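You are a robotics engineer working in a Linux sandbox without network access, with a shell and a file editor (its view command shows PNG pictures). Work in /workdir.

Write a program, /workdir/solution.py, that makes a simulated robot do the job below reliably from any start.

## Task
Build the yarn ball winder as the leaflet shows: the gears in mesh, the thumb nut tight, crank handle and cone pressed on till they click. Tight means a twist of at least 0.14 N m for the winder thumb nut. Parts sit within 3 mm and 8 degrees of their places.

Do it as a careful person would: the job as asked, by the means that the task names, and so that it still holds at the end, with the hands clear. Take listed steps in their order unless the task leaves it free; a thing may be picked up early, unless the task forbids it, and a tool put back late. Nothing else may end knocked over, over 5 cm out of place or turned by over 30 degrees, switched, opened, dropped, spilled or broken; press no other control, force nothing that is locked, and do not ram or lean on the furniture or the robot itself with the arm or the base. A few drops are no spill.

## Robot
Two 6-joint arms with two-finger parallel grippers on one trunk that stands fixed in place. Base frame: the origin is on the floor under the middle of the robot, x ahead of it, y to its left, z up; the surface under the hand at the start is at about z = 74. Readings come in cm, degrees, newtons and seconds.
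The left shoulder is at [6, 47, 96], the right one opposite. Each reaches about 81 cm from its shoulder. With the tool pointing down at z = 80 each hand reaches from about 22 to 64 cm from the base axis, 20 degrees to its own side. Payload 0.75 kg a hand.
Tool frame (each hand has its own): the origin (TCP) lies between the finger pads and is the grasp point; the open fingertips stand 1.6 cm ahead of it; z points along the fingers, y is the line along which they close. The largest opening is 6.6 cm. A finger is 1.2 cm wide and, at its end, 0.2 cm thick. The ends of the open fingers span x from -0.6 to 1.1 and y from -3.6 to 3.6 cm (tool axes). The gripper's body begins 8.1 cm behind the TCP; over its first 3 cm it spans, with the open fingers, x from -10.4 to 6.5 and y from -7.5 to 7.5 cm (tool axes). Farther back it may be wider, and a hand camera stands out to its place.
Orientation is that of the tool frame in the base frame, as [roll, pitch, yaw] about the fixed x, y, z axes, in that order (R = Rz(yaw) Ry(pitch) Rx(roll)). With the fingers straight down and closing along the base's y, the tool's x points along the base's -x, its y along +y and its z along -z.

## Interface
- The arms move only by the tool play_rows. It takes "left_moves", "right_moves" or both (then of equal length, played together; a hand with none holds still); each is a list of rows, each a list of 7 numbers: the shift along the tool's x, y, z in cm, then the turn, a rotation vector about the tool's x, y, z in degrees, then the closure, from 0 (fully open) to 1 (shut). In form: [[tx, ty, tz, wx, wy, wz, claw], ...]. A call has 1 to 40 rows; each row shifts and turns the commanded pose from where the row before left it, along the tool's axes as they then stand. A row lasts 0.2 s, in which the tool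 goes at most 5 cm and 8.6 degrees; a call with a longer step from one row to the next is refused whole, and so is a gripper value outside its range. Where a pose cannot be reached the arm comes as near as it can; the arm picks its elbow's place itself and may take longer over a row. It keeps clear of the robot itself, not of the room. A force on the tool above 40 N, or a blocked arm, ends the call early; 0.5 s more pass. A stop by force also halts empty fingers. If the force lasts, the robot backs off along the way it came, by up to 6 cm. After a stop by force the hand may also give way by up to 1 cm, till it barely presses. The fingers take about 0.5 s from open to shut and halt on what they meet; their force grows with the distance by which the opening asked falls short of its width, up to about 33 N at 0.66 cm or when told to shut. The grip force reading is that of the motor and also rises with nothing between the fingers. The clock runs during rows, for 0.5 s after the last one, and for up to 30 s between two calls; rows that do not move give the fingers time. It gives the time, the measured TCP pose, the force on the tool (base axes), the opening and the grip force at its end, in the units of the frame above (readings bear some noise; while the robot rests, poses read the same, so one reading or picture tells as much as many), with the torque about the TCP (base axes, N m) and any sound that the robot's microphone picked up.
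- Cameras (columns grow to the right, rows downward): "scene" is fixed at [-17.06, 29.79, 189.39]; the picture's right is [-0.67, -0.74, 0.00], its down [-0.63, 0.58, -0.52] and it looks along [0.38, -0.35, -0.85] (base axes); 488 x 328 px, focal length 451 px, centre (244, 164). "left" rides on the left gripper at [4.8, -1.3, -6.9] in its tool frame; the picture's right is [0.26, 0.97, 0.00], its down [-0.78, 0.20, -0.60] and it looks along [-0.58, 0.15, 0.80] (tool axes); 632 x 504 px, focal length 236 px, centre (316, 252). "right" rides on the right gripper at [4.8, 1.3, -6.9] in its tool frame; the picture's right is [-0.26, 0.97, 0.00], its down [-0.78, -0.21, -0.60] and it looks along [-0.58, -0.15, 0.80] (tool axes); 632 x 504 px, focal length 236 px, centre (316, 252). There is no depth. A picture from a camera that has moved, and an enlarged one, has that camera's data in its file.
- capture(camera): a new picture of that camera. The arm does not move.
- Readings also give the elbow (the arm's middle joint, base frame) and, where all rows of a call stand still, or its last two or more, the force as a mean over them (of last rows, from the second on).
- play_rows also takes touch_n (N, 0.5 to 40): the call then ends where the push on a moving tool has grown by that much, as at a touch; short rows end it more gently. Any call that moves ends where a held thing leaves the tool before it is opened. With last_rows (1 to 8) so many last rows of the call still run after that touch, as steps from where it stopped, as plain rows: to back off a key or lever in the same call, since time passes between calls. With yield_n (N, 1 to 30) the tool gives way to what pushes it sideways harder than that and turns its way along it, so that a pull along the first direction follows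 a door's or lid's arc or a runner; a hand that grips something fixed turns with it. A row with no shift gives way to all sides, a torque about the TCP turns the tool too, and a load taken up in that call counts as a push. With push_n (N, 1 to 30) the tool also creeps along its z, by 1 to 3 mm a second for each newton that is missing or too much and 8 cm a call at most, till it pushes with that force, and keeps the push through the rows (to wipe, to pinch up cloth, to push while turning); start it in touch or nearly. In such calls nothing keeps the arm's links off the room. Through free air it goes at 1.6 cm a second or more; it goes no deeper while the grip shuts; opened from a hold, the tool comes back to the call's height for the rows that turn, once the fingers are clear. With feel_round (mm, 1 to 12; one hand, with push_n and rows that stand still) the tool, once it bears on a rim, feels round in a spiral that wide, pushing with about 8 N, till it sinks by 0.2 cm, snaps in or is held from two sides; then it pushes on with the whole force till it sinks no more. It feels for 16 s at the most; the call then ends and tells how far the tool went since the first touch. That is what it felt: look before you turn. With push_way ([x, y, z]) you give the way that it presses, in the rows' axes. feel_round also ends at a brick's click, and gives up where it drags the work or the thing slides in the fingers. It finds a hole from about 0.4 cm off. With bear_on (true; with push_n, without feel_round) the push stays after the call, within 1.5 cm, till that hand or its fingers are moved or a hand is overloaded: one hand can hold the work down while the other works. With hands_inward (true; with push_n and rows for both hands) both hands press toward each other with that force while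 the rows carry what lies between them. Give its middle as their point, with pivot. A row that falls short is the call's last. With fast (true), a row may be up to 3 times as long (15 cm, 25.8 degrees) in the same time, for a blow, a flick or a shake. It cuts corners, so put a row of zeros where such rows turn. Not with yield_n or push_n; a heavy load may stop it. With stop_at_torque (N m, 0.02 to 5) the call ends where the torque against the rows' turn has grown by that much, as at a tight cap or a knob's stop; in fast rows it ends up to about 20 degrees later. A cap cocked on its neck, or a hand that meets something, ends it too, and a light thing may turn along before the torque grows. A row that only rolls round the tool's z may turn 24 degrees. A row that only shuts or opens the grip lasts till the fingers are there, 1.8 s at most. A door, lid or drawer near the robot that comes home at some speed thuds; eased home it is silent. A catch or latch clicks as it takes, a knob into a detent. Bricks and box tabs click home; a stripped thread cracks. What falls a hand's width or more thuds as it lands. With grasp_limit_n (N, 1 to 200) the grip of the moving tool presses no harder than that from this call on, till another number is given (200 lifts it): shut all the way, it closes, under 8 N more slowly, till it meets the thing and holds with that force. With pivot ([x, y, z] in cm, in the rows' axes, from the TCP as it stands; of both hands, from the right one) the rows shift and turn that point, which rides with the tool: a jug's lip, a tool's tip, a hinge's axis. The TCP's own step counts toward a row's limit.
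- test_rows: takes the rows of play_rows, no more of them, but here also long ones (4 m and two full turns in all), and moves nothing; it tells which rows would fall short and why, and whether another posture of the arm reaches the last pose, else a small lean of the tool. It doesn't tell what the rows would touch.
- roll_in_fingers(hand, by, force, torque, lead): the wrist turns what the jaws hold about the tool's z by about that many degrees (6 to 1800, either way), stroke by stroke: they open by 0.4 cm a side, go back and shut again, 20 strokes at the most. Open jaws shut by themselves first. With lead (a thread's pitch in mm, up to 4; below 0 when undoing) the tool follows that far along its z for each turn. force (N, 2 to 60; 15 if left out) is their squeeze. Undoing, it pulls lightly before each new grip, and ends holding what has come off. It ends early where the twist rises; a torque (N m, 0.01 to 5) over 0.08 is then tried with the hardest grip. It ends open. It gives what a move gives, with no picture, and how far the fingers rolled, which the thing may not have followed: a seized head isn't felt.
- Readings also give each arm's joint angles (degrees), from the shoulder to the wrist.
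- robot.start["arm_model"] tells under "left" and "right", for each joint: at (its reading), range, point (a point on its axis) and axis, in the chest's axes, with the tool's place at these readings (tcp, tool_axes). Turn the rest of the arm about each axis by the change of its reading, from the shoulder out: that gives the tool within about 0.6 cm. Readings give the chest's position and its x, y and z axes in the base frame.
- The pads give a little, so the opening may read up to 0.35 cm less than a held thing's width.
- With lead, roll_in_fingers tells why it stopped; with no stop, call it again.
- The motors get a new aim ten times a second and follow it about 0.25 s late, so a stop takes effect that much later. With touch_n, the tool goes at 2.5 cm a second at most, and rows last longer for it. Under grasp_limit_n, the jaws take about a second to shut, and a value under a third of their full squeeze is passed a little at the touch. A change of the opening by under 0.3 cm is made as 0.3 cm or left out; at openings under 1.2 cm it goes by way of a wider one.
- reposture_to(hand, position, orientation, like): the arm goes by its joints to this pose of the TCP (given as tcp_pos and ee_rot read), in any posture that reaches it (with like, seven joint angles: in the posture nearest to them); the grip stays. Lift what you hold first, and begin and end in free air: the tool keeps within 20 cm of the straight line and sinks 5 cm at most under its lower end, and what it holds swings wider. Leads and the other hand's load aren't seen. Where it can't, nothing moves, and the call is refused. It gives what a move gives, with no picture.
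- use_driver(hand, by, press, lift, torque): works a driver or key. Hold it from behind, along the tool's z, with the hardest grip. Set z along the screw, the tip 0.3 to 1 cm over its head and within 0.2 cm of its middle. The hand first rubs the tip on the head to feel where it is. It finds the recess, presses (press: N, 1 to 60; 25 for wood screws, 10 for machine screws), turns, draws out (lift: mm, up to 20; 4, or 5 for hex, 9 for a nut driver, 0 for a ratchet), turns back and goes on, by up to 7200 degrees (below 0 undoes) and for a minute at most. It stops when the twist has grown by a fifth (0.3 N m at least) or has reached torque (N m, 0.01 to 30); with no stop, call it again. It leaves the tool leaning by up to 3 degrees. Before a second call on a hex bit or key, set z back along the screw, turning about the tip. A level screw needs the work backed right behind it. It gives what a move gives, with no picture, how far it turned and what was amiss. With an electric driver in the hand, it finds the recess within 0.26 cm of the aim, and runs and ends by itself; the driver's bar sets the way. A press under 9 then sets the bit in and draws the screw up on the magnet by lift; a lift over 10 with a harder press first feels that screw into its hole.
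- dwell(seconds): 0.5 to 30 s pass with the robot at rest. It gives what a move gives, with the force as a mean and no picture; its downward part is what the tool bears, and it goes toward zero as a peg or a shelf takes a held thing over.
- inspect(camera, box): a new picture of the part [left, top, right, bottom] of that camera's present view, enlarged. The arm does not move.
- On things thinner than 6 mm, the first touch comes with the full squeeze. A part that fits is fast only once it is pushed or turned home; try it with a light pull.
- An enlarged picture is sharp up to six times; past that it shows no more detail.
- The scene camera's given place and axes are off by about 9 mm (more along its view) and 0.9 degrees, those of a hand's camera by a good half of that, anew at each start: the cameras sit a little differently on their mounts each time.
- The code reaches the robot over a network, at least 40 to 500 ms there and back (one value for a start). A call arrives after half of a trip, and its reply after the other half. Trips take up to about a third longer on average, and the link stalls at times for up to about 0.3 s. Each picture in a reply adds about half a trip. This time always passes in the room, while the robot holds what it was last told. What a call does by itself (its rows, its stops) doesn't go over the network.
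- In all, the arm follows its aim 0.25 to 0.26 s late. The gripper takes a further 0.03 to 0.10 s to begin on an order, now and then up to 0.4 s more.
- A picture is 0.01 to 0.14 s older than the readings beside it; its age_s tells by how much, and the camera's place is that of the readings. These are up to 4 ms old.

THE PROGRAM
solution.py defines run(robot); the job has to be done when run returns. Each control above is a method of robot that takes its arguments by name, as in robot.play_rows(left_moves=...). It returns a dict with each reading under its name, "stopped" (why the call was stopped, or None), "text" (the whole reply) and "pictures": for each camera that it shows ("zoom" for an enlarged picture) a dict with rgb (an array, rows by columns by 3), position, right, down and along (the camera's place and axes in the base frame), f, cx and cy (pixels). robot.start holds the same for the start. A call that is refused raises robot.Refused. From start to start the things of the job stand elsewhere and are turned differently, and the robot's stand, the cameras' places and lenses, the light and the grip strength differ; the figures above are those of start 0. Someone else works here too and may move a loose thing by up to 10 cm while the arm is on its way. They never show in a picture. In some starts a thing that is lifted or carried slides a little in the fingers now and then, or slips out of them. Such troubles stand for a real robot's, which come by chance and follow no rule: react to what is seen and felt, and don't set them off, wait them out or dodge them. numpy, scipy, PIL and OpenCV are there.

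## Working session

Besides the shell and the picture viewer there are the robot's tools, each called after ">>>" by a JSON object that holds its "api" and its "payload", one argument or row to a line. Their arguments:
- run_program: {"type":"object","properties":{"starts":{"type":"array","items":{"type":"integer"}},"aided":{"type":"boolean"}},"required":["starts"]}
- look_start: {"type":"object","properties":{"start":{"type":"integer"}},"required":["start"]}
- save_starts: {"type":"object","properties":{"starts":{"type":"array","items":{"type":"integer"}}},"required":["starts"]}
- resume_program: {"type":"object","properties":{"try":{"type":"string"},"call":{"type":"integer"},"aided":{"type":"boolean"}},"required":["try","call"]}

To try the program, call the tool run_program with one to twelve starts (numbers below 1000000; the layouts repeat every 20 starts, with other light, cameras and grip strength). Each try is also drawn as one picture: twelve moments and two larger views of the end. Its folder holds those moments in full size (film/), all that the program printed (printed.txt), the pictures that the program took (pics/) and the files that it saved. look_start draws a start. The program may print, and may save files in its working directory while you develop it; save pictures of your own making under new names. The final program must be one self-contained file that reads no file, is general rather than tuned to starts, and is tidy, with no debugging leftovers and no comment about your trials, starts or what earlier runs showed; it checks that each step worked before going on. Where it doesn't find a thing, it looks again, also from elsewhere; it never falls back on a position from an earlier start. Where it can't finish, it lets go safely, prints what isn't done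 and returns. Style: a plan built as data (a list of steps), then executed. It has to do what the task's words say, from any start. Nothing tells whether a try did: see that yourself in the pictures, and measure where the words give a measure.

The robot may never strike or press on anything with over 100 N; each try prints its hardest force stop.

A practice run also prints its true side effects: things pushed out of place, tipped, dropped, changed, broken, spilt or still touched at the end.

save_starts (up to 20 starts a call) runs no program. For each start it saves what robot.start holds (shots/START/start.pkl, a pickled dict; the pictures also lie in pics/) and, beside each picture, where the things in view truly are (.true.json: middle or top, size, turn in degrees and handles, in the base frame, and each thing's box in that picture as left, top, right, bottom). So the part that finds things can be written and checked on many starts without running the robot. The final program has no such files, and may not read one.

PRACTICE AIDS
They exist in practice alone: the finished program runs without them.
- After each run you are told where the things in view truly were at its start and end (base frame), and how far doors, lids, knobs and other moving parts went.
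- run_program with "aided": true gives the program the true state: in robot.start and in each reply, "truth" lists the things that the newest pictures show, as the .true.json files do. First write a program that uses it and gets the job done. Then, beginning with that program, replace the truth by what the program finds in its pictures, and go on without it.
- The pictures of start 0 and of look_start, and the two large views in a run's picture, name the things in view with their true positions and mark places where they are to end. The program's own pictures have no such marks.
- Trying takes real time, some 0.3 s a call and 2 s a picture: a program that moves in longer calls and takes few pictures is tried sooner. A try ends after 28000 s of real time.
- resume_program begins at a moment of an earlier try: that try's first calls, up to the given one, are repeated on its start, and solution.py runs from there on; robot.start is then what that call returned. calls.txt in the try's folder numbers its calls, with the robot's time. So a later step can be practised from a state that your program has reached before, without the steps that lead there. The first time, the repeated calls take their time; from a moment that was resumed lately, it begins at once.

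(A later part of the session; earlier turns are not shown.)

```bash
cd /workdir && cat m/c_arm.py m/d_vision.py
```

```text
# ---------------------------------------------------------------- the arms

UPPER_ARM, FOREARM, HAND, ELBOW_BEND = 30.585, 30.0, 19.98, 11.227 * DEG
JOINT_LOW = np.array([-150, -95, 24, -168, 10, -168]) * DEG
JOINT_HIGH = np.array([150, 69, 165, 168, 120, 168]) * DEG
FULL_OPENING = 6.6


def chain(shoulder, q):
    """The place and axis of each of the six joints, and the tool's pose."""
    waist = rot_z(q[0])
    elbow = shoulder + UPPER_ARM * (waist @ rot_y(q[1] + ELBOW_BEND))[:, 2]
    forearm = waist @ rot_y(q[1] + q[2])
    wrist = elbow + FOREARM * forearm[:, 2]
    rolled = forearm @ rot_z(q[3])
    tool = rolled @ rot_y(q[4]) @ rot_z(q[5])
    places = np.array([shoulder, shoulder, elbow, wrist, wrist, wrist])
    axes = np.array([UP, waist[:, 1], waist[:, 1], forearm[:, 2], rolled[:, 1], tool[:, 2]])
    return places, axes, frame(tool, wrist + HAND * tool[:, 2])


def joints_for(shoulder, poses):
    """Joint angles for a pose or a stack of poses; the arm comes out straight where it is too short."""
    turn = poses[..., :3, :3]
    wrist = poses[..., :3, 3] - HAND * turn[..., 2] - shoulder
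    reach = np.clip(np.linalg.norm(wrist, axis=-1), 1, UPPER_ARM + FOREARM - 1e-9)
    waist = np.arctan2(wrist[..., 1], wrist[..., 0])
    lift = (np.arctan2(np.hypot(wrist[..., 0], wrist[..., 1]), wrist[..., 2]) - ELBOW_BEND
            - np.arccos((UPPER_ARM ** 2 + reach ** 2 - FOREARM ** 2) / (2 * UPPER_ARM * reach)))
    elbow = np.arccos((reach ** 2 - UPPER_ARM ** 2 - FOREARM ** 2) / (2 * UPPER_ARM * FOREARM)) + ELBOW_BEND
    forearm = Rotation.from_euler("ZY", np.stack([waist, lift + elbow], -1)).as_matrix()
    rest = np.swapaxes(forearm, -1, -2) @ turn
    return np.stack([waist, lift, elbow, np.arctan2(rest[..., 1, 2], rest[..., 0, 2]),
                     np.arccos(np.clip(rest[..., 2, 2], -1, 1)),
                     np.arctan2(rest[..., 2, 1], -rest[..., 2, 0])], -1)


def joint_room(q):
    """How far the nearest joint is from the end of its usable range."""
    return np.minimum(q - JOINT_LOW, JOINT_HIGH - q).min(-1)


def gravity_load(shoulder, q):
    """The torque of the arm's own weight on each joint, in N m."""
    places, axes, tool = chain(shoulder, q)
    elbow, wrist = places[2], places[3]
    load = np.zeros(6)
    for mass, centre, joints in ((0.8, 0.35 * shoulder + 0.65 * elbow, 2), (0.73, 0.37 * elbow + 0.63 * wrist, 3),
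                                 (0.73, apply(tool, (-0.9, 0, -10.3)), 6)):
        lever = (centre - places[:joints]) / 100
        load[:joints] += 9.81 * mass * (axes[:joints, 1] * lever[:, 0] - axes[:joints, 0] * lever[:, 1])
    return load


class Arm:
    """One arm: what its readings mean, and how its soft joints are brought to a pose.

    errors holds the joints' offsets (6), their give under the arm's weight (6), and the twist
    of the camera on its mount (6).
    lag is reading minus order for each joint when it last moved up (row 0) or down (row 1).
    """

    def __init__(self, robot, side):
        self.robot, self.side = robot, side
        self.shoulder = np.array(robot.start["chest position"]) + [6, 47 if side == "left" else -47, 0]
        self.errors = np.zeros(18)
        self.lag = np.array([[-0.15, 0.25, 0.05, -0.08, -0.2, -0.2], [0.18, 1.6, 0.5, 0.12, 0.35, 0.2]]) * DEG
        self.falling = np.zeros(6, bool)
        self.claw, self.held = 0.0, None
        self.read(robot.start)
        self.order = self.joints
        picture = robot.start["pictures"][side]
        self.given_mount = invert(chain(self.shoulder, self.joints)[2]) @ camera_of(picture)
        self.focal, self.picture_size = picture["f"], np.array(np.shape(picture["rgb"])[1::-1])

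    def read(self, reply):
        turn = Rotation.from_euler("xyz", reply[self.side + "_ee_rot"], degrees=True).as_matrix()
        self.joints = joints_for(self.shoulder, frame(turn, reply[self.side + "_tcp_pos"]))
        self.opening = reply[self.side + "_gripper_width"]
        self.reply = reply

    def misreading(self, q, errors):
        return errors[:6] + errors[6:12] * gravity_load(self.shoulder, q)

    def tool_at(self, q, errors):
        return chain(self.shoulder, q + self.misreading(q, errors))[2]

    def mount(self, errors):
        return twist(errors[12:], self.given_mount[:3, 3]) @ self.given_mount

    @property
    def pose(self):
        """Where the tool truly is."""
        return self.tool_at(self.joints, self.errors)

    def joints_at(self, pose):
        """The joint readings at which the tool truly has this pose."""
        q = joints_for(self.shoulder, pose)
        return q - self.misreading(q - self.misreading(q, self.errors), self.errors)

    def rows_to(self, orders):
        """Rows that lead through the ordered joint angles, each within the limits of one row."""
        rows, last = [], self.order
        for order in orders:
            for count in range(1, 60):
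                poses = [chain(self.shoulder, last + (order - last) * k / count)[2] for k in range(count + 1)]
                steps = [invert(a) @ b for a, b in zip(poses, poses[1:])]
                steps = np.array([np.r_[step[:3, 3], turn_vector(step[:3, :3]) / DEG] for step in steps])
                if (np.linalg.norm(steps.reshape(-1, 2, 3), axis=2) < (4.8, 8.4)).all():
                    break
            rows += [[*map(float, step), self.claw] for step in steps]
            last = order
        return rows

    def play(self, orders, rest=1):
        rows = self.rows_to(orders) + [[0.0] * 6 + [self.claw]] * rest
        for first in range(0, len(rows), 40):
            self.read(self.robot.play_rows(**{self.side + "_moves": rows[first:first + 40]}))
            if self.reply["stopped"]:
                why = self.reply["stopped"]
                self.anchor()
                raise Setback(f"the {self.side} arm {why}")
        if len(orders):
            self.order = orders[-1]

    def anchor(self):
        """Makes the commanded pose known again by ordering the pose that the arm already has."""
        self.order = self.joints
        try:
            self.read(self.robot.reposture_to(hand=self.side, position=list(self.reply[self.side + "_tcp_pos"]),
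                                              orientation=list(self.reply[self.side + "_ee_rot"])))
        except self.robot.Refused:
            pass

    def follow(self, path, rest=1):
        """Leads the joint readings along the path, ordering each joint ahead by its friction."""
        orders, last = [], self.joints
        for q in path:
            moves = abs(q - last) > 0.05 * DEG
            self.falling = np.where(moves, q < last, self.falling)
            last = np.where(moves, q, last)
            orders.append(q - np.where(self.falling, self.lag[1], self.lag[0]))
        self.play(orders, rest)

    def learn_lag(self):
        """Call this after a gentle move through free air."""
        surprise = self.joints - self.order - np.where(self.falling, self.lag[1], self.lag[0])
        self.lag += np.clip(surprise, -DEG, DEG) * np.where([~self.falling, self.falling], 0.8, 0.4)
        self.lag[1] = np.maximum(self.lag[1], self.lag[0] + 0.1 * DEG)

    def glide(self, goal, step=1.0, rest=1):
        """Moves the tool along a straight line, step cm a row."""
        start = self.pose
        way = difference(goal, start, start[:3, 3])
        count = int(max(np.linalg.norm(way[:3]) / step, np.linalg.norm(way[3:]) / (4 * DEG))) + 1
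        shares = np.r_[np.arange(1, count) / count, 1 - 0.3 / count, 1]
        path = np.array([self.joints_at(twist(way * share, start[:3, 3]) @ start) for share in shares])
        if joint_room(path).min() < -6 * DEG:
            raise Setback(f"the {self.side} arm cannot reach that far")
        self.follow(path, rest)

    def settle(self, goal, point=(0, 0, 0), within=0.05, tries=5, step=1.0):
        """Glides to the goal through free air and corrects until the given point of the tool is there."""
        for _ in range(tries):
            self.glide(goal, step)
            self.learn_lag()
            miss = apply(self.pose, point) - apply(goal, point)
            if np.hypot(*miss[:2]) < within and abs(miss[2]) < 2 * within:
                break

    def roll(self, angle, step, **stop):
        """Turns the wrist alone, by step a row; returns whether a stop ended the turn."""
        count = int(np.ceil(abs(angle) / step))
        rows = [[0.0] * 5 + [float(angle / count / DEG), self.claw]] * count + [[0.0] * 6 + [self.claw]]
        self.read(self.robot.play_rows(**{self.side + "_moves": rows}, **stop))
        self.order = self.joints if self.reply["stopped"] else self.order + np.r_[np.zeros(5), angle]
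        return bool(self.reply["stopped"])

    def grip(self, opening):
        self.claw = float(np.clip(1 - opening / FULL_OPENING, 0, 1))
        self.play([], rest=2)


# ---------------------------------------------------------------- measuring in pictures

GAMMA = 2.2
Fit = namedtuple("Fit", "pose weight score count")


def camera_of(picture):
    axes = np.array([picture["right"], picture["down"], picture["along"]], float).T
    return frame(Rotation.from_matrix(axes).as_matrix(), picture["position"])


def sample(image, pixels):
    pixels = pixels.astype(np.float32) - 0.5
    return cv2.remap(image, pixels[..., 0], pixels[..., 1], cv2.INTER_LINEAR, borderMode=cv2.BORDER_REPLICATE)


class View:
    """A picture from a hand camera. Its pose follows the arm's calibration as that improves."""

    def __init__(self, arm, picture):
        self.arm, self.joints = arm, arm.joints
        self.rgb = np.asarray(picture["rgb"])
        self.focal, self.centre = picture["f"], np.array([picture["cx"], picture["cy"]])
        self.fingers = finger_solids(arm.opening)
        self.light = cv2.GaussianBlur((self.rgb.astype(np.float32) + 4) ** GAMMA, (0, 0), 0.8)
        self.soft = cv2.GaussianBlur(np.sqrt(self.rgb.astype(np.float32) + 4), (0, 0), 0.8)
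        self.grains = {}
        self.update()

    def update(self):
        self.tool = self.arm.tool_at(self.joints, self.arm.errors)
        self.camera = self.tool @ self.arm.mount(self.arm.errors)
        self.eye = self.camera[:3, 3]

    def pixels(self, points):
        local = apply(invert(self.camera), points)
        return local[..., :2] / np.maximum(local[..., 2:], 1e-3) * self.focal + self.centre

    def ray(self, pixel):
        return self.camera[:3, :3] @ np.r_[(pixel - self.centre) / self.focal, 1]

    def scale(self, point):
        """Pixels to the cm at that point."""
        return self.focal / max((point - self.eye) @ self.camera[:3, 2], 1)

    def shows(self, points, screens=(), past_fingers=True):
        """Which points lie in the picture and are hidden neither by the fingers nor by the screens."""
        pixels = self.pixels(points)
        shown = ((pixels > 3) & (pixels < np.array(self.rgb.shape[1::-1]) - 3)).all(1)
        solids = [(thing.shape, thing.pose, 0.03) for thing in screens]
        for shape, pose, margin in solids + [(self.fingers, self.tool, 0.1)] * past_fingers:
            back = invert(pose)
            shown[shown] = ~shape.hides(apply(back, points[shown]), apply(back, self.eye), margin)
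        return shown

    def edges(self, shape, pose, screens=()):
        """The shape's visible edge points: where they are, their pixels and their normals in the picture."""
        eye = apply(invert(pose), self.eye)
        points, tangents = shape.outline(eye)
        open_ = ~shape.hides(points, eye)
        points, tangents = apply(pose, points[open_]), tangents[open_] @ pose[:3, :3].T
        shown = self.shows(points, screens, past_fingers=bool(shape.faces))
        points, pixels = points[shown], self.pixels(points[shown])
        along = self.pixels(points + 1e-3 * tangents[shown]) - pixels
        return points, pixels, unit(along[:, ::-1] * [-1, 1])

    def nearest_edges(self, pixels, normals, sigma):
        """For each pixel, the offset along its normal to the likeliest edge, and that edge's strength."""
        steps = np.arange(-int(2.5 * sigma) - 3, int(2.5 * sigma) + 4)
        lines = pixels[:, None] + steps[None, :, None] * normals[:, None]
        profile = sum(sample(self.light, lines + k * normals[:, None, ::-1] * [1, -1]) for k in (-1.5, 0, 1.5)) / 3
        slope = np.linalg.norm(profile[:, 2:] - profile[:, :-2], axis=2)
        contrast = np.linalg.norm(profile[:, 3:-1] ** (0.5 / GAMMA) - profile[:, 1:-3] ** (0.5 / GAMMA), axis=2)
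        a, b, c = slope[:, :-2], slope[:, 1:-1], slope[:, 2:]
        offset = steps[2:-2] + np.clip(0.5 * (a - c) / np.minimum(a - 2 * b + c, -1e-6), -0.5, 0.5)
        strength = contrast ** 2 / (contrast ** 2 + 0.64) * ((b >= a) & (b > c))
        best = np.arange(len(pixels)), (strength * np.exp(-0.5 * (offset / sigma) ** 2)).argmax(1)
        return offset[best], strength[best]

    def grain(self, shrink=1, faint=0.3):
        """The direction of the edge at each pixel as a doubled angle, fading out where edges are faint."""
        if (shrink, faint) not in self.grains:
            image = cv2.resize(self.soft, None, fx=1 / shrink, fy=1 / shrink, interpolation=cv2.INTER_AREA)
            gx, gy = cv2.Sobel(image, -1, 1, 0) / 8, cv2.Sobel(image, -1, 0, 1) / 8
            xx, yy, xy = [product.sum(2) for product in (gx * gx, gy * gy, gx * gy)]
            grain = np.dstack([xx - yy, 2 * xy]) / (xx + yy + faint ** 2)[..., None]
            self.grains[shrink, faint] = cv2.GaussianBlur(grain, (0, 0), 0.6)
        return self.grains[shrink, faint]


def doubled(normals):
    return np.c_[normals[:, 0] ** 2 - normals[:, 1] ** 2, 2 * normals[:, 0] * normals[:, 1]].astype(np.float32)


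def search(view, shape, poses, reach, screens=(), level=True, faint=0.3):
    """Slides each pose across the picture by up to reach; returns the best places, best first.

    With level, the poses keep their height; without, their distance from the camera.
    """
    found = []
    scale = view.scale(apply(poses[len(poses) // 2], shape.middle))
    shrink = int(np.clip(max(scale * min(shape.radius, 3) / 22, scale * reach / 45), 1, 6))
    span = int(min(reach * scale / shrink, 70)) + 1
    grain = np.pad(view.grain(shrink, faint), ((span, span), (span, span), (0, 0)))
    for pose in poses:
        points, pixels, normals = view.edges(shape, pose, screens)
        if len(pixels) < 12:
            continue
        keep = np.random.default_rng(0).permutation(len(pixels))[:140]
        total = sum(grain[y:y + 2 * span + 1, x:x + 2 * span + 1] @ direction for (x, y), direction in
                    zip(np.minimum(pixels[keep] // shrink, np.array(grain.shape[1::-1]) - 2 * span - 1).astype(int),
                        doubled(normals[keep])))
        row, column = np.unravel_index(total.argmax(), total.shape)
        middle = points.mean(0)
        ray = view.ray(view.pixels(middle) + (np.array([column, row]) - span) * shrink)
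        axis = UP if level and unit(ray)[2] < -0.3 else view.camera[:3, 2]
        place = view.eye + ray * ((middle - view.eye) @ axis) / (ray @ axis)
        found.append((total.max() / (len(keep) + 10), shifted(pose, place - middle)))
    return [pose for _, pose in sorted(found, key=lambda item: -item[0])]


def fit(views, shape, start, weight, screens=(), prior=None, slack=0.2):
    """Moves the shape until its edges lie on those in the views.

    weight tells how firmly the pose is tied to prior, slack how far off (cm) start may be.
    The result has the weight that the pictures alone give, and how well the edges agree (up to 1).
    """
    pose, prior = start, start if prior is None else prior
    evidence = np.zeros((6, 6))
    for share in (1, 0.7, 0.5, 0.3, 0.2, 0, 0):
        centre = apply(pose, shape.middle)
        terms = []
        for view in views:
            points, pixels, normals = view.edges(shape, pose, screens)
            if len(points) < 6:
                continue
            sigma = np.clip(share * slack * view.scale(centre), 1.1, 14)
            offset, strength = view.nearest_edges(pixels, normals, sigma)
            local = apply(invert(view.camera), points)
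            across = np.c_[normals, -(normals * local[:, :2]).sum(1) / local[:, 2]] * view.focal / local[:, 2:]
            across = across @ view.camera[:3, :3].T
            terms.append(np.c_[across, np.cross(points - centre, across), offset] / (0.5 * sigma))
            terms[-1] = np.c_[terms[-1], strength * min(1, 80 / len(points))]
        if not terms:
            return Fit(pose, evidence, 0.0, 0)
        terms = np.concatenate(terms)
        slopes, offset, strength = terms[:, :6], terms[:, 6], terms[:, 7]
        step, pull = np.zeros(6), weight @ difference(prior, pose, centre)
        for _ in range(4):
            trust = strength / (1 + 0.7 * (offset - slopes @ step) ** 2) ** 2
            evidence = slopes.T * trust @ slopes
            step = np.linalg.solve(evidence + weight, slopes.T * trust @ offset + pull)
        pose = twist(step, centre) @ pose
    agreement = np.concatenate([agreement_in(view, shape, pose, screens) for view in views])
    return Fit(pose, evidence, agreement.sum() / (len(agreement) + 5), len(agreement))


def agreement_in(view, shape, pose, screens):
    _, pixels, normals = view.edges(shape, pose, screens)
    return (sample(view.grain(), pixels[None])[0] * doubled(normals)).sum(1) if len(pixels) else np.zeros(0)
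```

```bash
cd /workdir && cat m/e_things.py m/f_finding.py m/g_bench.py
```

```text
# ---------------------------------------------------------------- the things of the job

# colour: ranges of log(red / green), log(green / blue) and log(green), each relative to the table.
# size: radius of the patch of colour that gives it away. rests: how it may lie on a flat top.
# headings: the turns about the vertical worth trying. twins: turns about its own axis that look much alike.
# grips: where the fingers may take it.
Kind = namedtuple("Kind", "name shape colour size rests headings twins grips", defaults=(1, ()))

# height: where on the axis. width: the thing's width there. floor: the fingertips stay above this
# height of the upright thing. sides: from how many sides it can be taken. leans: of the fingers to its axis.
# A grip without leans takes the thing by its two ends.
Grip = namedtuple("Grip", "height width floor sides leans")

BROWN = ((0.28, 1.0), (0.03, 0.8), (-3, 0.0))
TAN = ((0.1, 0.55), (0.25, 1.1), (-1, 1))
BRASS = ((-0.12, 0.6), (0.22, 3), (-1.2, 2))
RED = ((0.75, 3), (-0.4, 0.55), (-3, 0.3))
BLACK = ((-0.25, 0.25), (-0.3, 0.3), (-4, -0.25))
CREAM = ((-0.1, 0.12), (-0.02, 0.35), (0.15, 2))
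GREEN = ((-0.4, -0.07), (-0.08, 0.28), (-1.6, 0.1))

UPRIGHT = [frame()]
STEEP = (0, 8, 16, 24, 32, 40, 46, 52)
ANY_LEAN = STEEP + (58, 66, 74, 82, 90, 98, 106, 114, 122, 130, 138)


def lying(tilt, height, roll=0):
    return frame(rot_y(tilt * DEG) @ rot_z(roll * DEG), (0, 0, height))


GUIDE_IN_HOLDER = frame(place=(-3, 0, 1.8))
BASE = Kind("base", base_shape(), BROWN, 7, UPRIGHT, around(90)[:45], 2)
LEAFLET = Kind("leaflet", leaflet_shape(), CREAM, 12, UPRIGHT, np.arange(-115, -64, 3) * DEG)
FULL_HOLDER = Kind("holder", holder_shape().add(guide_shape(), GUIDE_IN_HOLDER), GREEN, 3.2, UPRIGHT, around(60))
HOLDER = Kind("holder", holder_shape(), GREEN, 3.2, UPRIGHT, around(60))
SPACER = Kind("spacer", spacer_shape(), BRASS, 1.1, UPRIGHT, [0], 1, [Grip(1.0, 2.2, 0, 24, STEEP)])
NUT = Kind("thumb nut", nut_shape(), BLACK, 1.4, UPRIGHT, around(96)[:4], 1, [Grip(1.2, 2.8, 0.1, 24, STEEP)])
SMALL_GEAR = Kind("small gear", small_gear_shape(), RED, 2.8, UPRIGHT, around(70)[:5], 1,
                  [Grip(2.15, 3.2, 1.0, 28, STEEP)])
LARGE_GEAR = Kind("large gear", large_gear_shape(), TAN, 6.3, UPRIGHT, around(128)[:4], 32,
                  [Grip(2.4, 3.0, 1.05, 32, STEEP)])
CRANK = Kind("crank handle", crank_shape(), BROWN, 1.4, [lying(87.3, 0.79), frame()], around(36), 1,
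             [Grip(3.75, 1.92, 0, 48, ANY_LEAN), Grip(2.45, 4.9, -9, 48, ())])
CONE = Kind("cone", cone_shape(), CREAM, 3.2, [lying(102, 3.42), frame()], around(48), 1,
            [Grip(6.2, 3.42, 0, 36, ANY_LEAN)])
GUIDE = Kind("yarn guide", guide_shape(), TAN, 1.8, [lying(90, 0.79), lying(90, 0.95, 90)], around(48), 1,
             [Grip(6.3, 1.9, 0, 4, ANY_LEAN)])


class Thing:
    """A thing and where it is: on its own, or carried by an arm or by another thing."""

    def __init__(self, kind, pose):
        self.kind, self.shape, self.name = kind, kind.shape, kind.name
        self.fitted = False
        self.put(pose)

    def put(self, pose, carrier=None):
        self.carrier = carrier
        self.local = pose if carrier is None else invert(carrier.pose) @ pose

    @property
    def pose(self):
        return self.local if self.carrier is None else self.carrier.pose @ self.local

    @property
    def middle(self):
        return apply(self.pose, self.shape.middle)


def resting(kind, rest, place, heading):
    """The pose in which the thing rests with its middle over place."""
    pose = frame(rot_z(heading)) @ rest
    return shifted(pose, place - apply(pose, kind.shape.middle) * [1, 1, 0])


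def levelled(kind, pose):
    """The same pose of a lying round thing, but rolled so that its y axis is level."""
    if kind is GUIDE or tilt_of(pose) < 45 * DEG:
        return pose
    return frame(rot_z(np.arctan2(pose[1, 2], pose[0, 2])) @ rot_y(tilt_of(pose)), pose[:3, 3])


def settled(kind, pose):
    """The pose of resting on the table or on the base that is very near this one; else this one."""
    pose = levelled(kind, pose)
    middle = apply(pose, kind.shape.middle)
    for rest in kind.rests:
        for height in (TABLE, TABLE + DECK):
            turn = pose[:3, :3] @ rest[:3, :3].T
            near = resting(kind, rest, np.r_[middle[:2], height], heading_of(turn))
            if tilt_of(turn) < 8 * DEG and abs(apply(near, kind.shape.middle)[2] - middle[2]) < 0.7:
                return near
    return pose

# ---------------------------------------------------------------- finding things

GRID_STEP = 0.25
GRID = np.stack(np.meshgrid(np.arange(15, 90, GRID_STEP), np.arange(-61, 30, GRID_STEP), indexing="ij"), -1)
Find = namedtuple("Find", "pose merit")


def grid_at(height, every=1):
    cells = GRID[::every, ::every]
    return np.dstack([cells, np.full(cells.shape[:2], height)])


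def colours_at(view, points):
    """The colour at these points, in the terms of Kind.colour."""
    if not hasattr(view, "table_colour"):
        table = grid_at(TABLE, 6)[8:32].reshape(-1, 3)
        table = table[view.shows(table)]
        seen = sample(view.soft, view.pixels(table)[None])[0] if len(table) > 20 else view.soft.reshape(-1, 3)[::97]
        logs = 2 * np.log(seen)
        greyness = np.linalg.norm(np.diff(logs, axis=1), axis=1) + 0.3 * abs(logs[:, 1] - np.median(logs[:, 1]))
        view.table_colour = np.median(logs[greyness <= np.quantile(greyness, 0.6)], axis=0)
    logs = 2 * np.log(sample(view.soft, view.pixels(points))) - view.table_colour
    return np.stack([logs[..., 0] - logs[..., 1], logs[..., 1] - logs[..., 2], logs[..., 1]], -1)


def likeness(view, kind, points):
    """From 0 to 1, how well the colour at these points suits the kind."""
    colours, (low, high) = colours_at(view, points), np.array(kind.colour).T
    return np.clip(np.minimum(colours - low, high - colours) / [0.08, 0.1, 0.25] + 0.5, 0, 1).prod(-1)


def patches(view, kind, screens, count):
    """The places on the table where the view has the best patches of the kind's colour and size."""
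    height = TABLE + min(apply(kind.rests[0], kind.shape.middle)[2], 2 if kind is not LEAFLET else 0)
    coarse = grid_at(height, 2)
    shown = view.shows(coarse.reshape(-1, 3), screens).reshape(coarse.shape[:2]).astype(np.float32)
    shown = cv2.erode(cv2.resize(shown, GRID.shape[1::-1]), np.ones((3, 3)))
    like = (likeness(view, kind, grid_at(height)) * shown).astype(np.float32)
    sigma = kind.size / GRID_STEP
    merit = cv2.GaussianBlur(like, (0, 0), 0.55 * sigma) - 1.2 * cv2.GaussianBlur(like, (0, 0), 1.5 * sigma)
    places = []
    while len(places) < count and merit.max() > 0.04:
        place = GRID[np.unravel_index(merit.argmax(), merit.shape)]
        merit[np.linalg.norm(GRID - place, axis=2) < 1.3 * kind.size + 0.5] = 0
        places.append(np.r_[place, TABLE])
    return places


def colour_share(view, kind, pose, screens):
    """How much of the thing, if it were there, has its colour."""
    corners = kind.shape.corners
    inner = apply(pose, np.r_[0.75 * corners + 0.25 * kind.shape.middle, 0.55 * corners + 0.45 * kind.shape.middle])
    inner = inner[view.shows(inner, screens)]
    return likeness(view, kind, inner[None]).mean() if len(inner) else 0.0


def rest_weight(kind, pose, height=0.12):
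    """How firmly lying on a flat top fixes a pose. A rod may be propped up on something."""
    if tilt_of(pose) > 45 * DEG and kind is not CONE:
        return spread((3, 3, 0.5), 10)
    return spread((3, 3, height), (0.7, 0.7, 15))


def best_twin(views, kind, pose, screens):
    twins = [pose @ frame(rot_z(angle)) for angle in around(kind.twins)]
    support = [sum((agreement_in(view, kind.shape, twin, screens) - 0.35).sum() for view in views) for twin in twins]
    return twins[np.argmax(support)] if max(support) > support[0] + 3 else pose


def match(view, kind, place, reach, screens):
    """The best way in which the kind fits the view near place, or None."""
    fits = []
    for rest in kind.rests:
        headings = kind.headings if len(kind.rests) == 1 or tilt_of(rest) > 0 else [0]
        poses = search(view, kind.shape, [resting(kind, rest, place, h) for h in headings], reach, screens)
        fits += [fit([view], kind.shape, pose, rest_weight(kind, pose), screens, slack=0.35)
                 for pose in poses[:1 if len(headings) < 6 else 3]]
    return max(fits, key=lambda found: found.score, default=None)


def merit_of(views, kind, pose, screens):
    """How well edges and colour agree with this pose in all the views that show the place."""
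    total = weights = 0.0
    middle = apply(pose, kind.shape.middle)
    for view in views:
        sketch = apply(pose, kind.shape.corners)
        share = view.shows(sketch, screens).mean()
        if share > 0.4:
            found = fit([view], kind.shape, pose, spread((0.3, 0.3, 0.1), (0.5, 0.5, 2)), screens, slack=0.3)
            weight = share ** 2 * min(view.scale(middle) / 12, 1.5)
            total += weight * (found.score + 0.3 * colour_share(view, kind, found.pose, screens))
            weights += weight
    return total / (weights + 0.15)


def detect(views, kind, screens, extra_places=(), count=3):
    """Everything in the views that may be of this kind, the likeliest first."""
    finds = []
    for view in views:
        places = [(place, 0.6 * kind.size + 0.8) for place in patches(view, kind, screens, count)]
        places += [(place, 5) for place in extra_places if view.shows(place[None] + UP, screens)[0]]
        for place, reach in places:
            found = match(view, kind, place, reach, screens)
            if found and found.score > 0.22:
                finds.append((found.score * min(found.count / 60, 1), found.pose))
    ranked = []
    for _, pose in sorted(finds, key=lambda item: -item[0])[:14]:
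        same = [np.linalg.norm(apply(pose, kind.shape.middle) - apply(other.pose, kind.shape.middle)) < 0.5
                and pose[:3, 2] @ other.pose[:3, 2] > 0.98 and (kind.twins > 1 or pose[:3, 0] @ other.pose[:3, 0] > 0.98)
                for other in ranked]
        if not any(same):
            pose = best_twin(views, kind, pose, screens)
            ranked.append(Find(pose, merit_of(views, kind, pose, screens)))
    return sorted(ranked, key=lambda find: -find.merit)


# ---------------------------------------------------------------- calibration

# A thing's pose in the camera's frame, with its weight. fingers: the thing is the hand's own fingertips.
Sighting = namedtuple("Sighting", "arm joints seen weight fingers")

USUAL_ERRORS = np.r_[np.full(6, 1.5), 0.01, 0.15, 0.3, 1, 1, 0.01] * DEG
USUAL_ERRORS = np.r_[USUAL_ERRORS, np.full(3, 0.4), np.full(3, 0.4 * DEG)]


def sighting(view, shape, found, fingers=False):
    """A sighting whose weight allows for what the arm's model leaves out."""
    lever = np.eye(6)
    lever[:3, 3:] = np.cross(apply(found.pose, shape.middle) - view.tool[:3, 3], np.eye(3))
    doubt = np.linalg.inv(spread(0.02, 0.25) if fingers else spread(0.06, 0.12))
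    weight = np.linalg.inv(np.linalg.inv(found.weight + spread(30, 90)) + lever @ doubt @ lever.T)
    return Sighting(view.arm, view.joints, invert(view.camera) @ found.pose, weight, fingers)


def calibrate(arms, base, sightings):
    """Finds the arms' errors and the base's pose that explain all the sightings best."""
    def misfit(seen, errors, base_step):
        tool = seen.arm.tool_at(seen.joints, errors)
        pose = tool if seen.fingers else twist(base_step, base.pose[:3, 3]) @ base.pose
        centre = pose[:3, 3] if seen.fingers else apply(pose, base.shape.middle)
        return difference(tool @ seen.arm.mount(errors) @ seen.seen, pose, centre)

    for _ in range(3):
        level = difference(frame(rot_z(heading_of(base.pose)), np.r_[base.pose[:2, 3], TABLE]), base.pose,
                           base.pose[:3, 3])
        firmness = np.r_[np.tile(USUAL_ERRORS, len(arms)), 50, 50, 0.05, 1e-4, 1e-4, 1] ** -2.0
        normal = np.diag(firmness)
        pull = firmness * np.r_[np.concatenate([-arm.errors for arm in arms]), level]
        for seen in sightings:
            columns = np.r_[18 * arms.index(seen.arm) + np.arange(18), np.arange(-6, 0)]
            miss = misfit(seen, seen.arm.errors, np.zeros(6))
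            slopes = np.array([misfit(seen, seen.arm.errors + d[:18], d[18:]) - miss for d in np.eye(24) * 1e-5]) / 1e-5
            weight = seen.weight / (1 + miss @ seen.weight @ miss / 40)
            normal[np.ix_(columns, columns)] += slopes @ weight @ slopes.T
            pull[columns] -= slopes @ weight @ miss
        step = np.linalg.solve(normal, pull)
        for number, arm in enumerate(arms):
            arm.errors = arm.errors + step[18 * number:18 * number + 18]
        base.put(twist(step[-6:], base.pose[:3, 3]) @ base.pose)


def sight_fingers(views):
    """Measures the open fingertips in the mean of several like views, where only they stay sharp."""
    view = views[0]
    mean = View(view.arm, {"rgb": np.mean([other.rgb for other in views], axis=0), "f": view.focal,
                           "cx": view.centre[0], "cy": view.centre[1]})
    shape = finger_edges(view.arm.opening)
    nearer = [shifted(mean.tool, mean.camera[:3, 2] * step) for step in np.arange(-1.8, 1.9, 0.2)]
    start = search(mean, shape, nearer, 1.5, level=False, faint=1.2)[0]
    found = fit([mean], shape, start, spread(1, 0.5), slack=0.1)
    return sighting(mean, shape, found, fingers=True), found


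def sight_base(view, base, screens, reach):
    """Measures the base in a view in which it may be off by up to reach."""
    start = base.pose
    if reach > 0.5:
        turned = [twist(np.r_[0, 0, 0, 0, 0, a * DEG * reach / 5], base.middle) @ start for a in range(-8, 9, 2)]
        start = next(iter(search(view, base.shape, turned, reach, screens, level=False)), start)
    return fit([view], base.shape, start, spread(reach, reach), screens, slack=0.15 + 0.12 * reach)


def find_base(views):
    """The base's pose from the view that shows it best, before any calibration; or None."""
    fits = []
    for view in views:
        for place in patches(view, BASE, (), 2):
            poses = [resting(BASE, frame(), place, heading) for heading in BASE.headings]
            for pose in search(view, BASE.shape, poses, 6)[:1]:
                along = [pose @ frame(rot_z(twin), (x, 0, 0)) for twin in around(2) for x in range(-9, 10, 3)]
                for start in search(view, BASE.shape, along, 3)[:4]:
                    found = fit([view], BASE.shape, start, spread(3, 3), slack=1.2)
                    fits.append(fit([view], BASE.shape, found.pose, spread(3, 3), slack=0.5))
    fits = [found for found in fits if found.score > 0.45 and found.count > 150]
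    return max(fits, key=lambda found: found.score * found.count).pose if fits else None


def find_leaflet(view):
    """The leaflet's pose from a view towards the back of the table, or None."""
    poses = [resting(LEAFLET, frame(), (x, y, TABLE), heading)
             for x in (60, 70, 80, 90) for y in range(-32, 13, 4) for heading in LEAFLET.headings]
    fits = [fit([view], LEAFLET.shape, pose, rest_weight(LEAFLET, pose), slack=1)
            for pose in search(view, LEAFLET.shape, poses, 5.5)[:12]]
    best = max(fits, key=lambda found: found.score * found.count, default=None)
    return best.pose if best and best.score > 0.5 else None



# ---------------------------------------------------------------- moving among the things

WALL = -62.0
LOW_FLOOR, HIGH_FLOOR = TABLE - 0.3, TABLE + 12
ROBOT_DECK = Kind("robot's deck", Shape().box((-20, 18.5), (-62, 62), (80.5, 83.5)), None, 0, UPRIGHT, [0])
PARKING = {"left": hand_pose((27, 33, 106), -15, 0), "right": hand_pose((27, -36, 106), 15, 0)}
TRAVEL_LEVELS = (0, 79, 81, 83, 86, 90, 95, 100, 106)


class Bench:
    """The two arms and everything that is known to stand around them.

    The hands stay above floor, which is high until the things have been found.
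    home is where the calibration put the base; each close look at the base may shift it a little from there.
    """

    def __init__(self, robot):
        self.robot = robot
        self.arms = [Arm(robot, "right"), Arm(robot, "left")]
        self.things = [Thing(ROBOT_DECK, frame())]
        self.floor = HIGH_FLOOR
        self.base = self.home = None

    def named(self, name):
        return [thing for thing in self.things if thing.name == name]

    def others(self, *left_out):
        return [thing for thing in self.things if thing not in left_out]

    def loose(self):
        return [thing for thing in self.things if thing.kind.grips and not thing.fitted]

    def room(self, tools, points, left_out=()):
        """For each tool pose, by how much the points (x, y, z, room needed) stay clear of everything."""
        places = np.einsum("kij,nj->kni", tools[:, :3, :3], points[:, :3]) + tools[:, None, :3, 3]
        gaps = np.minimum(places[..., 2] - self.floor, places[..., 1] - WALL)
        for thing in self.others(*left_out):
            local = apply(invert(thing.pose), places)
            near = ((local > thing.shape.corners.min(0) - 3) & (local < thing.shape.corners.max(0) + 3)).all(-1)
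            if near.any():
                gaps[near] = np.minimum(gaps[near], thing.shape.distance(local[near]))
        return np.minimum(gaps - points[:, 3], 2).min(1)

    def route(self, arm, start, goal, points, left_out=(), margin=1.0):
        """The lowest clear way between two tool poses, as joint angles at its corners; or None."""
        ends = np.array([start, goal])
        at_ends = self.room(ends, points, left_out) - 0.15
        for widening, level in product((0.2, 0.03), TRAVEL_LEVELS):
            if 0 < level < ends[:, 2, 3].min():
                continue
            raised = [shifted(pose, UP * max(level - pose[2, 3], 0)) for pose in ends]
            middle = [np.clip(arm.joints_at(pose), JOINT_LOW, JOINT_HIGH) for pose in raised]
            corners = [arm.joints_at(start), *middle, arm.joints_at(goal)]
            tools = np.array([arm.tool_at(q, arm.errors) for q in eased(corners, 1.5 * DEG)])
            gone = np.linalg.norm(tools[:, None, :3, 3] - ends[:, :3, 3], axis=2)
            if (self.room(tools, points, left_out) >= np.minimum((at_ends + widening * gone).min(1), margin)).all():
                return corners
        return None

    def travel(self, arm, goal):
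        """Takes the hand, with whatever it holds, to the goal; the other hand gets out of its way first."""
        for other in self.arms:
            if other is not arm and np.linalg.norm((other.pose - PARKING[other.side])[:3, 3]) > 4:
                self.go(other, PARKING[other.side])
        self.go(arm, goal)

    def go(self, arm, goal):
        points = moving_points(round(arm.opening, 1), arm.held, arm.held and arm.held.local)
        corners = self.route(arm, arm.pose, goal, points, [arm.held])
        if corners is None:
            raise Setback(f"the {arm.side} hand has no clear way")
        arm.follow(eased(corners, (3 if arm.held else 4) * DEG), rest=2)
        arm.learn_lag()


def eased(corners, step):
    """Joint angles along the corners, about step apart, slowing down at each corner."""
    path = [corners[0]]
    for a, b in zip(corners, corners[1:]):
        span = abs((b - a) * [1, 1, 1, 0.6, 0.6, 0.5]).max()
        if span > 0.05 * DEG:
            shares = np.linspace(0, 1, int(span / step) + 4)[1:]
            path += [a + (b - a) * share ** 2 * (3 - 2 * share) for share in shares]
    return path


def moving_points(opening, held=None, local=None):
    """The points of the hand, and of the thing that it holds at the pose local."""
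    if held is None:
        return hand_points(opening)
    skin = apply(local, np.r_[held.shape.corners, held.shape.points])
    return np.r_[hand_points(opening), np.c_[skin, np.zeros(len(skin))]]


def strain(q):
    """The cost of a posture: it rises near the ends of the joints' ranges, and is infinite beyond them."""
    room = np.minimum(q - JOINT_LOW, JOINT_HIGH - q)
    return np.where(room.min(-1) > 0, np.exp(-abs(room) / (10 * DEG)).sum(-1), np.inf)
```

```bash
cd /workdir && cat m/h_looking.py m/i_planning.py
```

```text
# ---------------------------------------------------------------- looking

OVERVIEWS = {"right": [((27, -36, 106), 15, 0), ((41, -38, 106), 15, 12), ((44, -18, 106), 15, 28),
                       ((38, -12, 104), 20, 8), ((26, -10, 106), 15, 0)],
             "left": [((27, 16, 106), -15, 0), ((41, 16, 106), -15, 14)]}
SECOND_VIEWS = {"right": [((30, -46, 101), 0, 0), ((48, -40, 101), 0, 20), ((48, -24, 101), 40, 25),
                          ((34, -24, 101), -20, 0), ((42, -4, 101), 50, 25)],
                "left": [((46, 18, 101), -30, 28), ((40, 2, 101), -50, 25), ((28, 4, 101), -30, 0)]}
WANTED = ((LARGE_GEAR, 1), (FULL_HOLDER, 1), (SMALL_GEAR, 1), (CONE, 1), (SPACER, 2), (NUT, 1), (CRANK, 1))
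CONVINCING = 0.6


def enlarged(arm, box):
    return arm.robot.inspect(camera=arm.side, box=[int(edge) for edge in box])["pictures"]["zoom"]


def look(arm, points):
    """A view that is enlarged as far as it can be and still show the points."""
    size = arm.picture_size
    local = apply(invert(arm.pose @ arm.mount(arm.errors)), points)
    pixels = np.clip(local[:, :2] / np.maximum(local[:, 2:], 1) * arm.focal + size / 2, 0, size)
    span = size * np.clip(((np.ptp(pixels, axis=0) + 24) / size).max(), 0.25, 1)
    corner = np.clip((pixels.min(0) + pixels.max(0) - span) / 2, 0, size - span)
    return View(arm, enlarged(arm, np.r_[corner, corner + span].round()))


def surroundings(thing, margin):
    """The corners of a box that reaches margin beyond the thing, sideways."""
    corners = apply(thing.pose, thing.shape.corners)
    return np.concatenate([corners + [x, y, 0] for x in (-margin, margin) for y in (-margin, margin)])


def overview(arm):
    """All that the camera sees beyond the fingers, put together from two enlarged halves."""
    width, height = arm.picture_size
    halves = [enlarged(arm, (left, 0, left + width / 2, height / 2)) for left in (0, width / 2)]
    left, right = [np.asarray(half["rgb"], float) for half in halves]
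    right *= np.median((left[:, -1] + 1) / (right[:, 0] + 1), axis=0)
    return View(arm, {**halves[0], "rgb": np.hstack([left, right]).clip(0, 255).astype(np.uint8)})


def sweep(bench, stations, fingers=None):
    """Overviews from all the stations. If given, fingers collects close views of each hand's fingertips."""
    views = []
    for arm in bench.arms:
        arm.grip(FULL_OPENING)
        for number, station in enumerate(stations[arm.side]):
            bench.travel(arm, hand_pose(*station))
            views.append(overview(arm))
            if fingers is not None and number < 3:
                fingers[arm].append(View(arm, enlarged(arm, np.r_[0.25 * arm.picture_size, 0.75 * arm.picture_size])))
    return views


def vantages(bench, arm, point, distance):
    """Reachable, clear hand poses from which the camera sees the point at that distance, past the fingers."""
    mount = arm.mount(arm.errors)
    aim = apply(mount, unit(np.array([0, -0.45, 1])) * distance)
    poses = np.array([hand_pose(point, heading, tilt) @ frame(place=-aim)
                      for heading in range(-180, 180, 20) for tilt in (0, 12, 24, 36, 48, -12, -24, -36)])
    poses = poses[joint_room(joints_for(arm.shoulder, poses)) > 6 * DEG]
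    return poses[bench.room(poses, hand_points(FULL_OPENING)) > 1] if len(poses) else poses


def varied(arm, poses, count):
    """That many of the poses, in postures as different as may be."""
    if not len(poses):
        return []
    joints, chosen = joints_for(arm.shoulder, poses) * [2, 2, 2, 1, 1, 0.5], []
    apart = np.linalg.norm(joints - np.median(joints, axis=0), axis=1) * -1
    while len(chosen) < min(count, len(poses)):
        chosen.append(apart.argmax())
        apart = np.linalg.norm(joints[:, None] - joints[chosen], axis=2).min(1)
    return sorted(poses[chosen], key=lambda pose: joints_for(arm.shoulder, pose)[5])


def calibrate_on_base(bench, views, fingers, reaches):
    for reach in reaches:
        fits = [(view, sight_base(view, bench.base, (), reach)) for view in views]
        calibrate(bench.arms, bench.base, fingers + [sighting(view, BASE.shape, found) for view, found in fits
                                                     if found.score > 0.4 and found.count > 90])
        for view in views:
            view.update()
    bench.home = bench.base.pose


def find_things(bench, views):
    """Adds what is still missing, as far as the views show it. Returns the names of what they do not."""
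    missing = []
    for kind, count in WANTED:
        wanted = count - len(bench.named(kind.name))
        for find in candidates(bench, views, kind) if wanted else ():
            thing = Thing(kind, settled(kind, find.pose))
            if wanted and all(np.linalg.norm(thing.middle - other.middle) > 1.5 for other in bench.named(kind.name)):
                bench.things.append(thing)
                wanted -= 1
                if kind is FULL_HOLDER:
                    thing.kind, thing.shape = HOLDER, HOLDER.shape
                    bench.things.append(Thing(GUIDE, thing.pose @ GUIDE_IN_HOLDER))
        missing += [kind.name] * wanted
    return missing


def candidates(bench, views, kind, left_out=None):
    """Convincing finds of the kind. What has the base's colour is also sought all over the base."""
    on_base = [apply(bench.base.pose, (x, 0, DECK)) for x in (-9, 0, 9)] if kind.colour == BASE.colour else []
    return [find for find in detect(views, kind, bench.others(left_out), on_base) if find.merit > CONVINCING]


def find_again(bench, arm, part):
    """Seeks a part that is not where it was: first around that place, then all over the table."""
    bench.things.remove(part)
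    bench.floor, views = HIGH_FLOOR, []
    arm.grip(FULL_OPENING)
    for pose in varied(arm, vantages(bench, arm, part.middle, 30), 2):
        bench.travel(arm, pose)
        views.append(look(arm, surroundings(part, 11)))
    for stations in (OVERVIEWS, SECOND_VIEWS):
        if find_things(bench, views):
            views += sweep(bench, stations)
    find_things(bench, views)
    bench.floor = LOW_FLOOR


def survey(bench):
    """Finds the base, calibrates both arms on it, and finds all the parts."""
    for arm in bench.arms:
        arm.anchor()
    del bench.things[1:]
    close_views = {arm: [] for arm in bench.arms}
    views = sweep(bench, OVERVIEWS, close_views)
    fingers = [sight_fingers(close_views[arm])[0] for arm in bench.arms]
    pose = find_base(views)
    if pose is None:
        views += sweep(bench, SECOND_VIEWS)
        pose = find_base(views)
    if pose is None:
        raise Setback("the base is nowhere to be seen")
    bench.base = Thing(BASE, pose)
    calibrate_on_base(bench, views, fingers, (5, 1.5))
    leaflet = find_leaflet(max(views, key=lambda view: view.camera[0, 2]))
    bench.things += [bench.base] + ([] if leaflet is None else [Thing(LEAFLET, leaflet)])
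    of_base = []
    for arm, count in zip(bench.arms[::-1], (4, 6)):
        for pose in varied(arm, vantages(bench, arm, bench.base.middle, 25), count):
            bench.travel(arm, pose)
            of_base.append(look(arm, surroundings(bench.base, 1)))
    calibrate_on_base(bench, views + of_base, fingers, (3, 1, 0.4))
    if find_things(bench, views + of_base):
        missing = find_things(bench, views + of_base + sweep(bench, SECOND_VIEWS))
        if missing:
            print("Not found:", ", ".join(missing))
    bench.floor = LOW_FLOOR


# ---------------------------------------------------------------- planning a move

# host: what the part sits on. place: where, in the host's frame. depth: how far it slides on.
# turns: gives the turns about its axis that the part may have there. lean: the greatest lean of the hand there.
Seat = namedtuple("Seat", "host place depth turns lean", defaults=(90,))

# grasp: the tool's pose in the part's frame. width: the part's, between the fingers.
# opening: that of the fingers as they come and go. goal: the pose that the part is to have.
Move = namedtuple("Move", "arm grasp width opening goal cost")

STAND_OFFS = (8.0, 3.0)
HOVER = 0.7
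FINGER_GAPS = (1.3, 0.6)
PAD_MIDDLE = 0.15
DETOUR_COST = 1.5


def any_turn(bench):
    return around(24)


def either_way(bench):
    return around(2)


def pin_outwards(bench):
    """The large gear's turns that keep its pin away from the small gear."""
    return np.arange(-105, 106, 7.5) * DEG


def in_mesh(bench):
    """The small gear's turns at which its teeth fall between those of the large gear."""
    large = heading_of(invert(bench.base.pose) @ bench.named(LARGE_GEAR.name)[0].pose)
    return (np.pi - 32 * large) / 14 + around(14)


def seated_poses(bench, seat):
    host = bench.named(seat.host.name)[0]
    place = apply(host.pose, seat.place)
    return np.array([frame(bench.base.pose[:3, :3] @ rot_z(turn), place) for turn in seat.turns(bench)])


def grasps_of(part, grip, opening):
    """The tool's poses in the part's frame, with the fingertips as deep as the part and its support allow."""
    def depth(height, tool):
        corner = abs(tool[2, :2]) @ [0.75, opening / 2 + 0.3]
        return (height - 0.17 - corner) / max(-tool[2, 2], 0.01)

    aim = np.array([0, 0, grip.height])
    above_support = apply(part.pose, aim)[2] - apply(part.pose, part.shape.corners)[:, 2].min()
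    turns = [rot_y(np.pi - lean * DEG) for lean in np.union1d(grip.leans, np.negative(grip.leans))]
    turns = turns or [rot_x(side * DEG) for side in (-92, -88, 88, 92)]
    grasps = []
    for side in around(grip.sides):
        for turn in turns:
            own = frame(rot_z(side) @ turn, aim)
            deep = min(depth(grip.height - grip.floor, own), depth(above_support, part.pose @ own), 1.6)
            if deep > (0.4 if grip.leans else 0.2) and (part.pose @ own)[2, 2] < 0.1:
                grasps.append(own @ frame(place=(-PAD_MIDDLE, 0, deep - 1.6)))
    return np.array(grasps).reshape(-1, 4, 4)


def lean_of(tools):
    return np.arccos(np.clip(-tools[..., 2, 2], -1, 1)) / DEG


def lift_of(part):
    """How far the part has to rise before it is free."""
    return 2.6 if part.kind is GUIDE else 1.2


def stations_cost(arm, stations):
    """The strain of working through the stations, and the joint angles at the first."""
    joints = [joints_for(arm.shoulder, tools) - arm.errors[:6] for tools in stations]
    smooth = np.max([abs(q - joints[0]).max(-1) for q in joints], axis=0) < 45 * DEG
    return np.where(smooth, np.max([strain(q) for q in joints], axis=0), np.inf), joints[0]


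def crowding(bench, stations, points, left_out=()):
    """The cost of little room around the hand; infinite if it would touch something."""
    room = np.min([bench.room(tools, points, left_out) for tools in stations], axis=0)
    return np.where(room > 0, np.maximum(0.4 - room, 0), np.inf)


def moves_by(bench, arm, part, grip, gap, goals, rise, penalties, lean, easy_lean):
    """The moves of this arm with this grip that are in reach, and clear of everything where the part is taken."""
    opening = grip.width + gap
    points, grasps = hand_points(opening), grasps_of(part, grip, opening)
    if not len(grasps):
        return []
    picks = part.pose @ grasps
    stations = [picks, shifted(picks, UP * lift_of(part))] + [backed(picks, by) for by in STAND_OFFS]
    pick_cost, pick_joints = stations_cost(arm, stations)
    usable = np.isfinite(pick_cost)
    if usable.any():
        pick_cost[usable] += crowding(bench, [tools[usable] for tools in stations], points)
    moves, outermost = [], points[ConvexHull(points[:, :3]).vertices]
    for g in np.flatnonzero(np.isfinite(pick_cost)):
        tools = goals @ grasps[g]
        lowest = (tools[:, 2, :3] @ outermost[:, :3].T - outermost[:, 3]).min(1) + tools[:, 2, 3]
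        cost, joints = stations_cost(arm, [tools, shifted(tools, UP * (rise + HOVER)), backed(tools, 4)])
        cost += np.where((lean_of(tools) < lean + 1) & (lowest > bench.floor), (lean_of(tools) / easy_lean) ** 2, np.inf)
        cost += 0.7 * pick_cost[g] + (lean_of(picks[g]) / 60) ** 2 + 0.03 * abs(joints - pick_joints[g]).sum(-1)
        cost += penalties + (0 if grip.leans else 1)
        moves += [Move(arm, grasps[g], grip.width, opening, goals[k], cost[k])
                  for k in np.argsort(cost)[:40] if np.isfinite(cost[k])]
    return moves


def best_move(bench, part, goals, rise, penalties=0.0, lean=90, easy_lean=25):
    """The cheapest way to take the part and bring it down by rise into one of the goals; or None."""
    for gap in FINGER_GAPS if len(goals) else ():
        moves = [move for arm in bench.arms for grip in part.kind.grips
                 for move in moves_by(bench, arm, part, grip, gap, goals, rise, penalties, lean, easy_lean)]
        best, routes = None, 0
        for move in sorted(moves, key=lambda option: option.cost)[:1500]:
            if routes > 25 or (best and move.cost > best.cost - 0.02):
                break
            tool = move.goal @ move.grasp
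            hover = shifted(tool, UP * (rise + HOVER))
            stations = [np.array([tool, hover, backed(tool, 4)])]
            cost = move.cost + crowding(bench, stations, hand_points(move.opening), [part]).max()
            if cost < (best.cost - 0.02 if best else np.inf):
                routes += 1
                lifted = shifted(part.pose @ move.grasp, UP * lift_of(part))
                if bench.route(move.arm, lifted, hover, moving_points(move.width, part, invert(move.grasp)), [part]):
                    best = move._replace(cost=cost)
        if best:
            return best
    return None


def resting_places(bench, part):
    """Free places on the table where the right hand, which does the fitting, takes a part with ease."""
    kind, shoulder = part.kind, bench.arms[0].shoulder
    places = np.array([[x, y, TABLE] for x in np.arange(26, 62, 2.5) for y in np.arange(-52, 12, 2.5)])
    gaps = np.min([thing.shape.distance(apply(invert(thing.pose), places + UP * height))
                   for thing in bench.others(part) for height in (0.5, 4)], axis=0) - kind.shape.radius
    costs = (np.maximum(abs(np.linalg.norm((places - shoulder)[:, :2], axis=1) - 43) - 5, 0) / 8) ** 2
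    costs += 0.3 * np.maximum(5 - gaps, 0) + 0.012 * np.linalg.norm(places - part.middle, axis=1)
    goals, penalties = [], []
    for index in [index for index in np.argsort(costs) if gaps[index] > 2][:60:2]:
        outwards = np.arctan2(*(places[index] - shoulder)[1::-1])
        for rest in kind.rests:
            for heading in around(12):
                goals.append(resting(kind, rest, places[index], heading))
                awkward = 2.5 + np.cos(heading - outwards) if tilt_of(rest) > 45 * DEG else 0
                penalties.append(costs[index] + awkward)
    return np.array(goals), np.array(penalties)


def move_aside(bench, part):
    goals, penalties = resting_places(bench, part)
    return best_move(bench, part, goals, 0.6, penalties, easy_lean=60)


def next_move(bench, part, seat):
    """The next move towards the seat, and whether it gets there or is a halt on the table."""
    def to_seat():
        return best_move(bench, part, seated_poses(bench, seat), seat.depth, lean=seat.lean)

    direct = to_seat()
    if direct and direct.cost < DETOUR_COST + 0.5:
        return direct, True
    aside = move_aside(bench, part)
    if direct and aside:
        pose = part.pose
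        part.put(aside.goal)
        later = to_seat()
        part.put(pose)
        if later and later.cost + DETOUR_COST < direct.cost:
            return aside, False
    return (direct, True) if direct else (aside, False)
```

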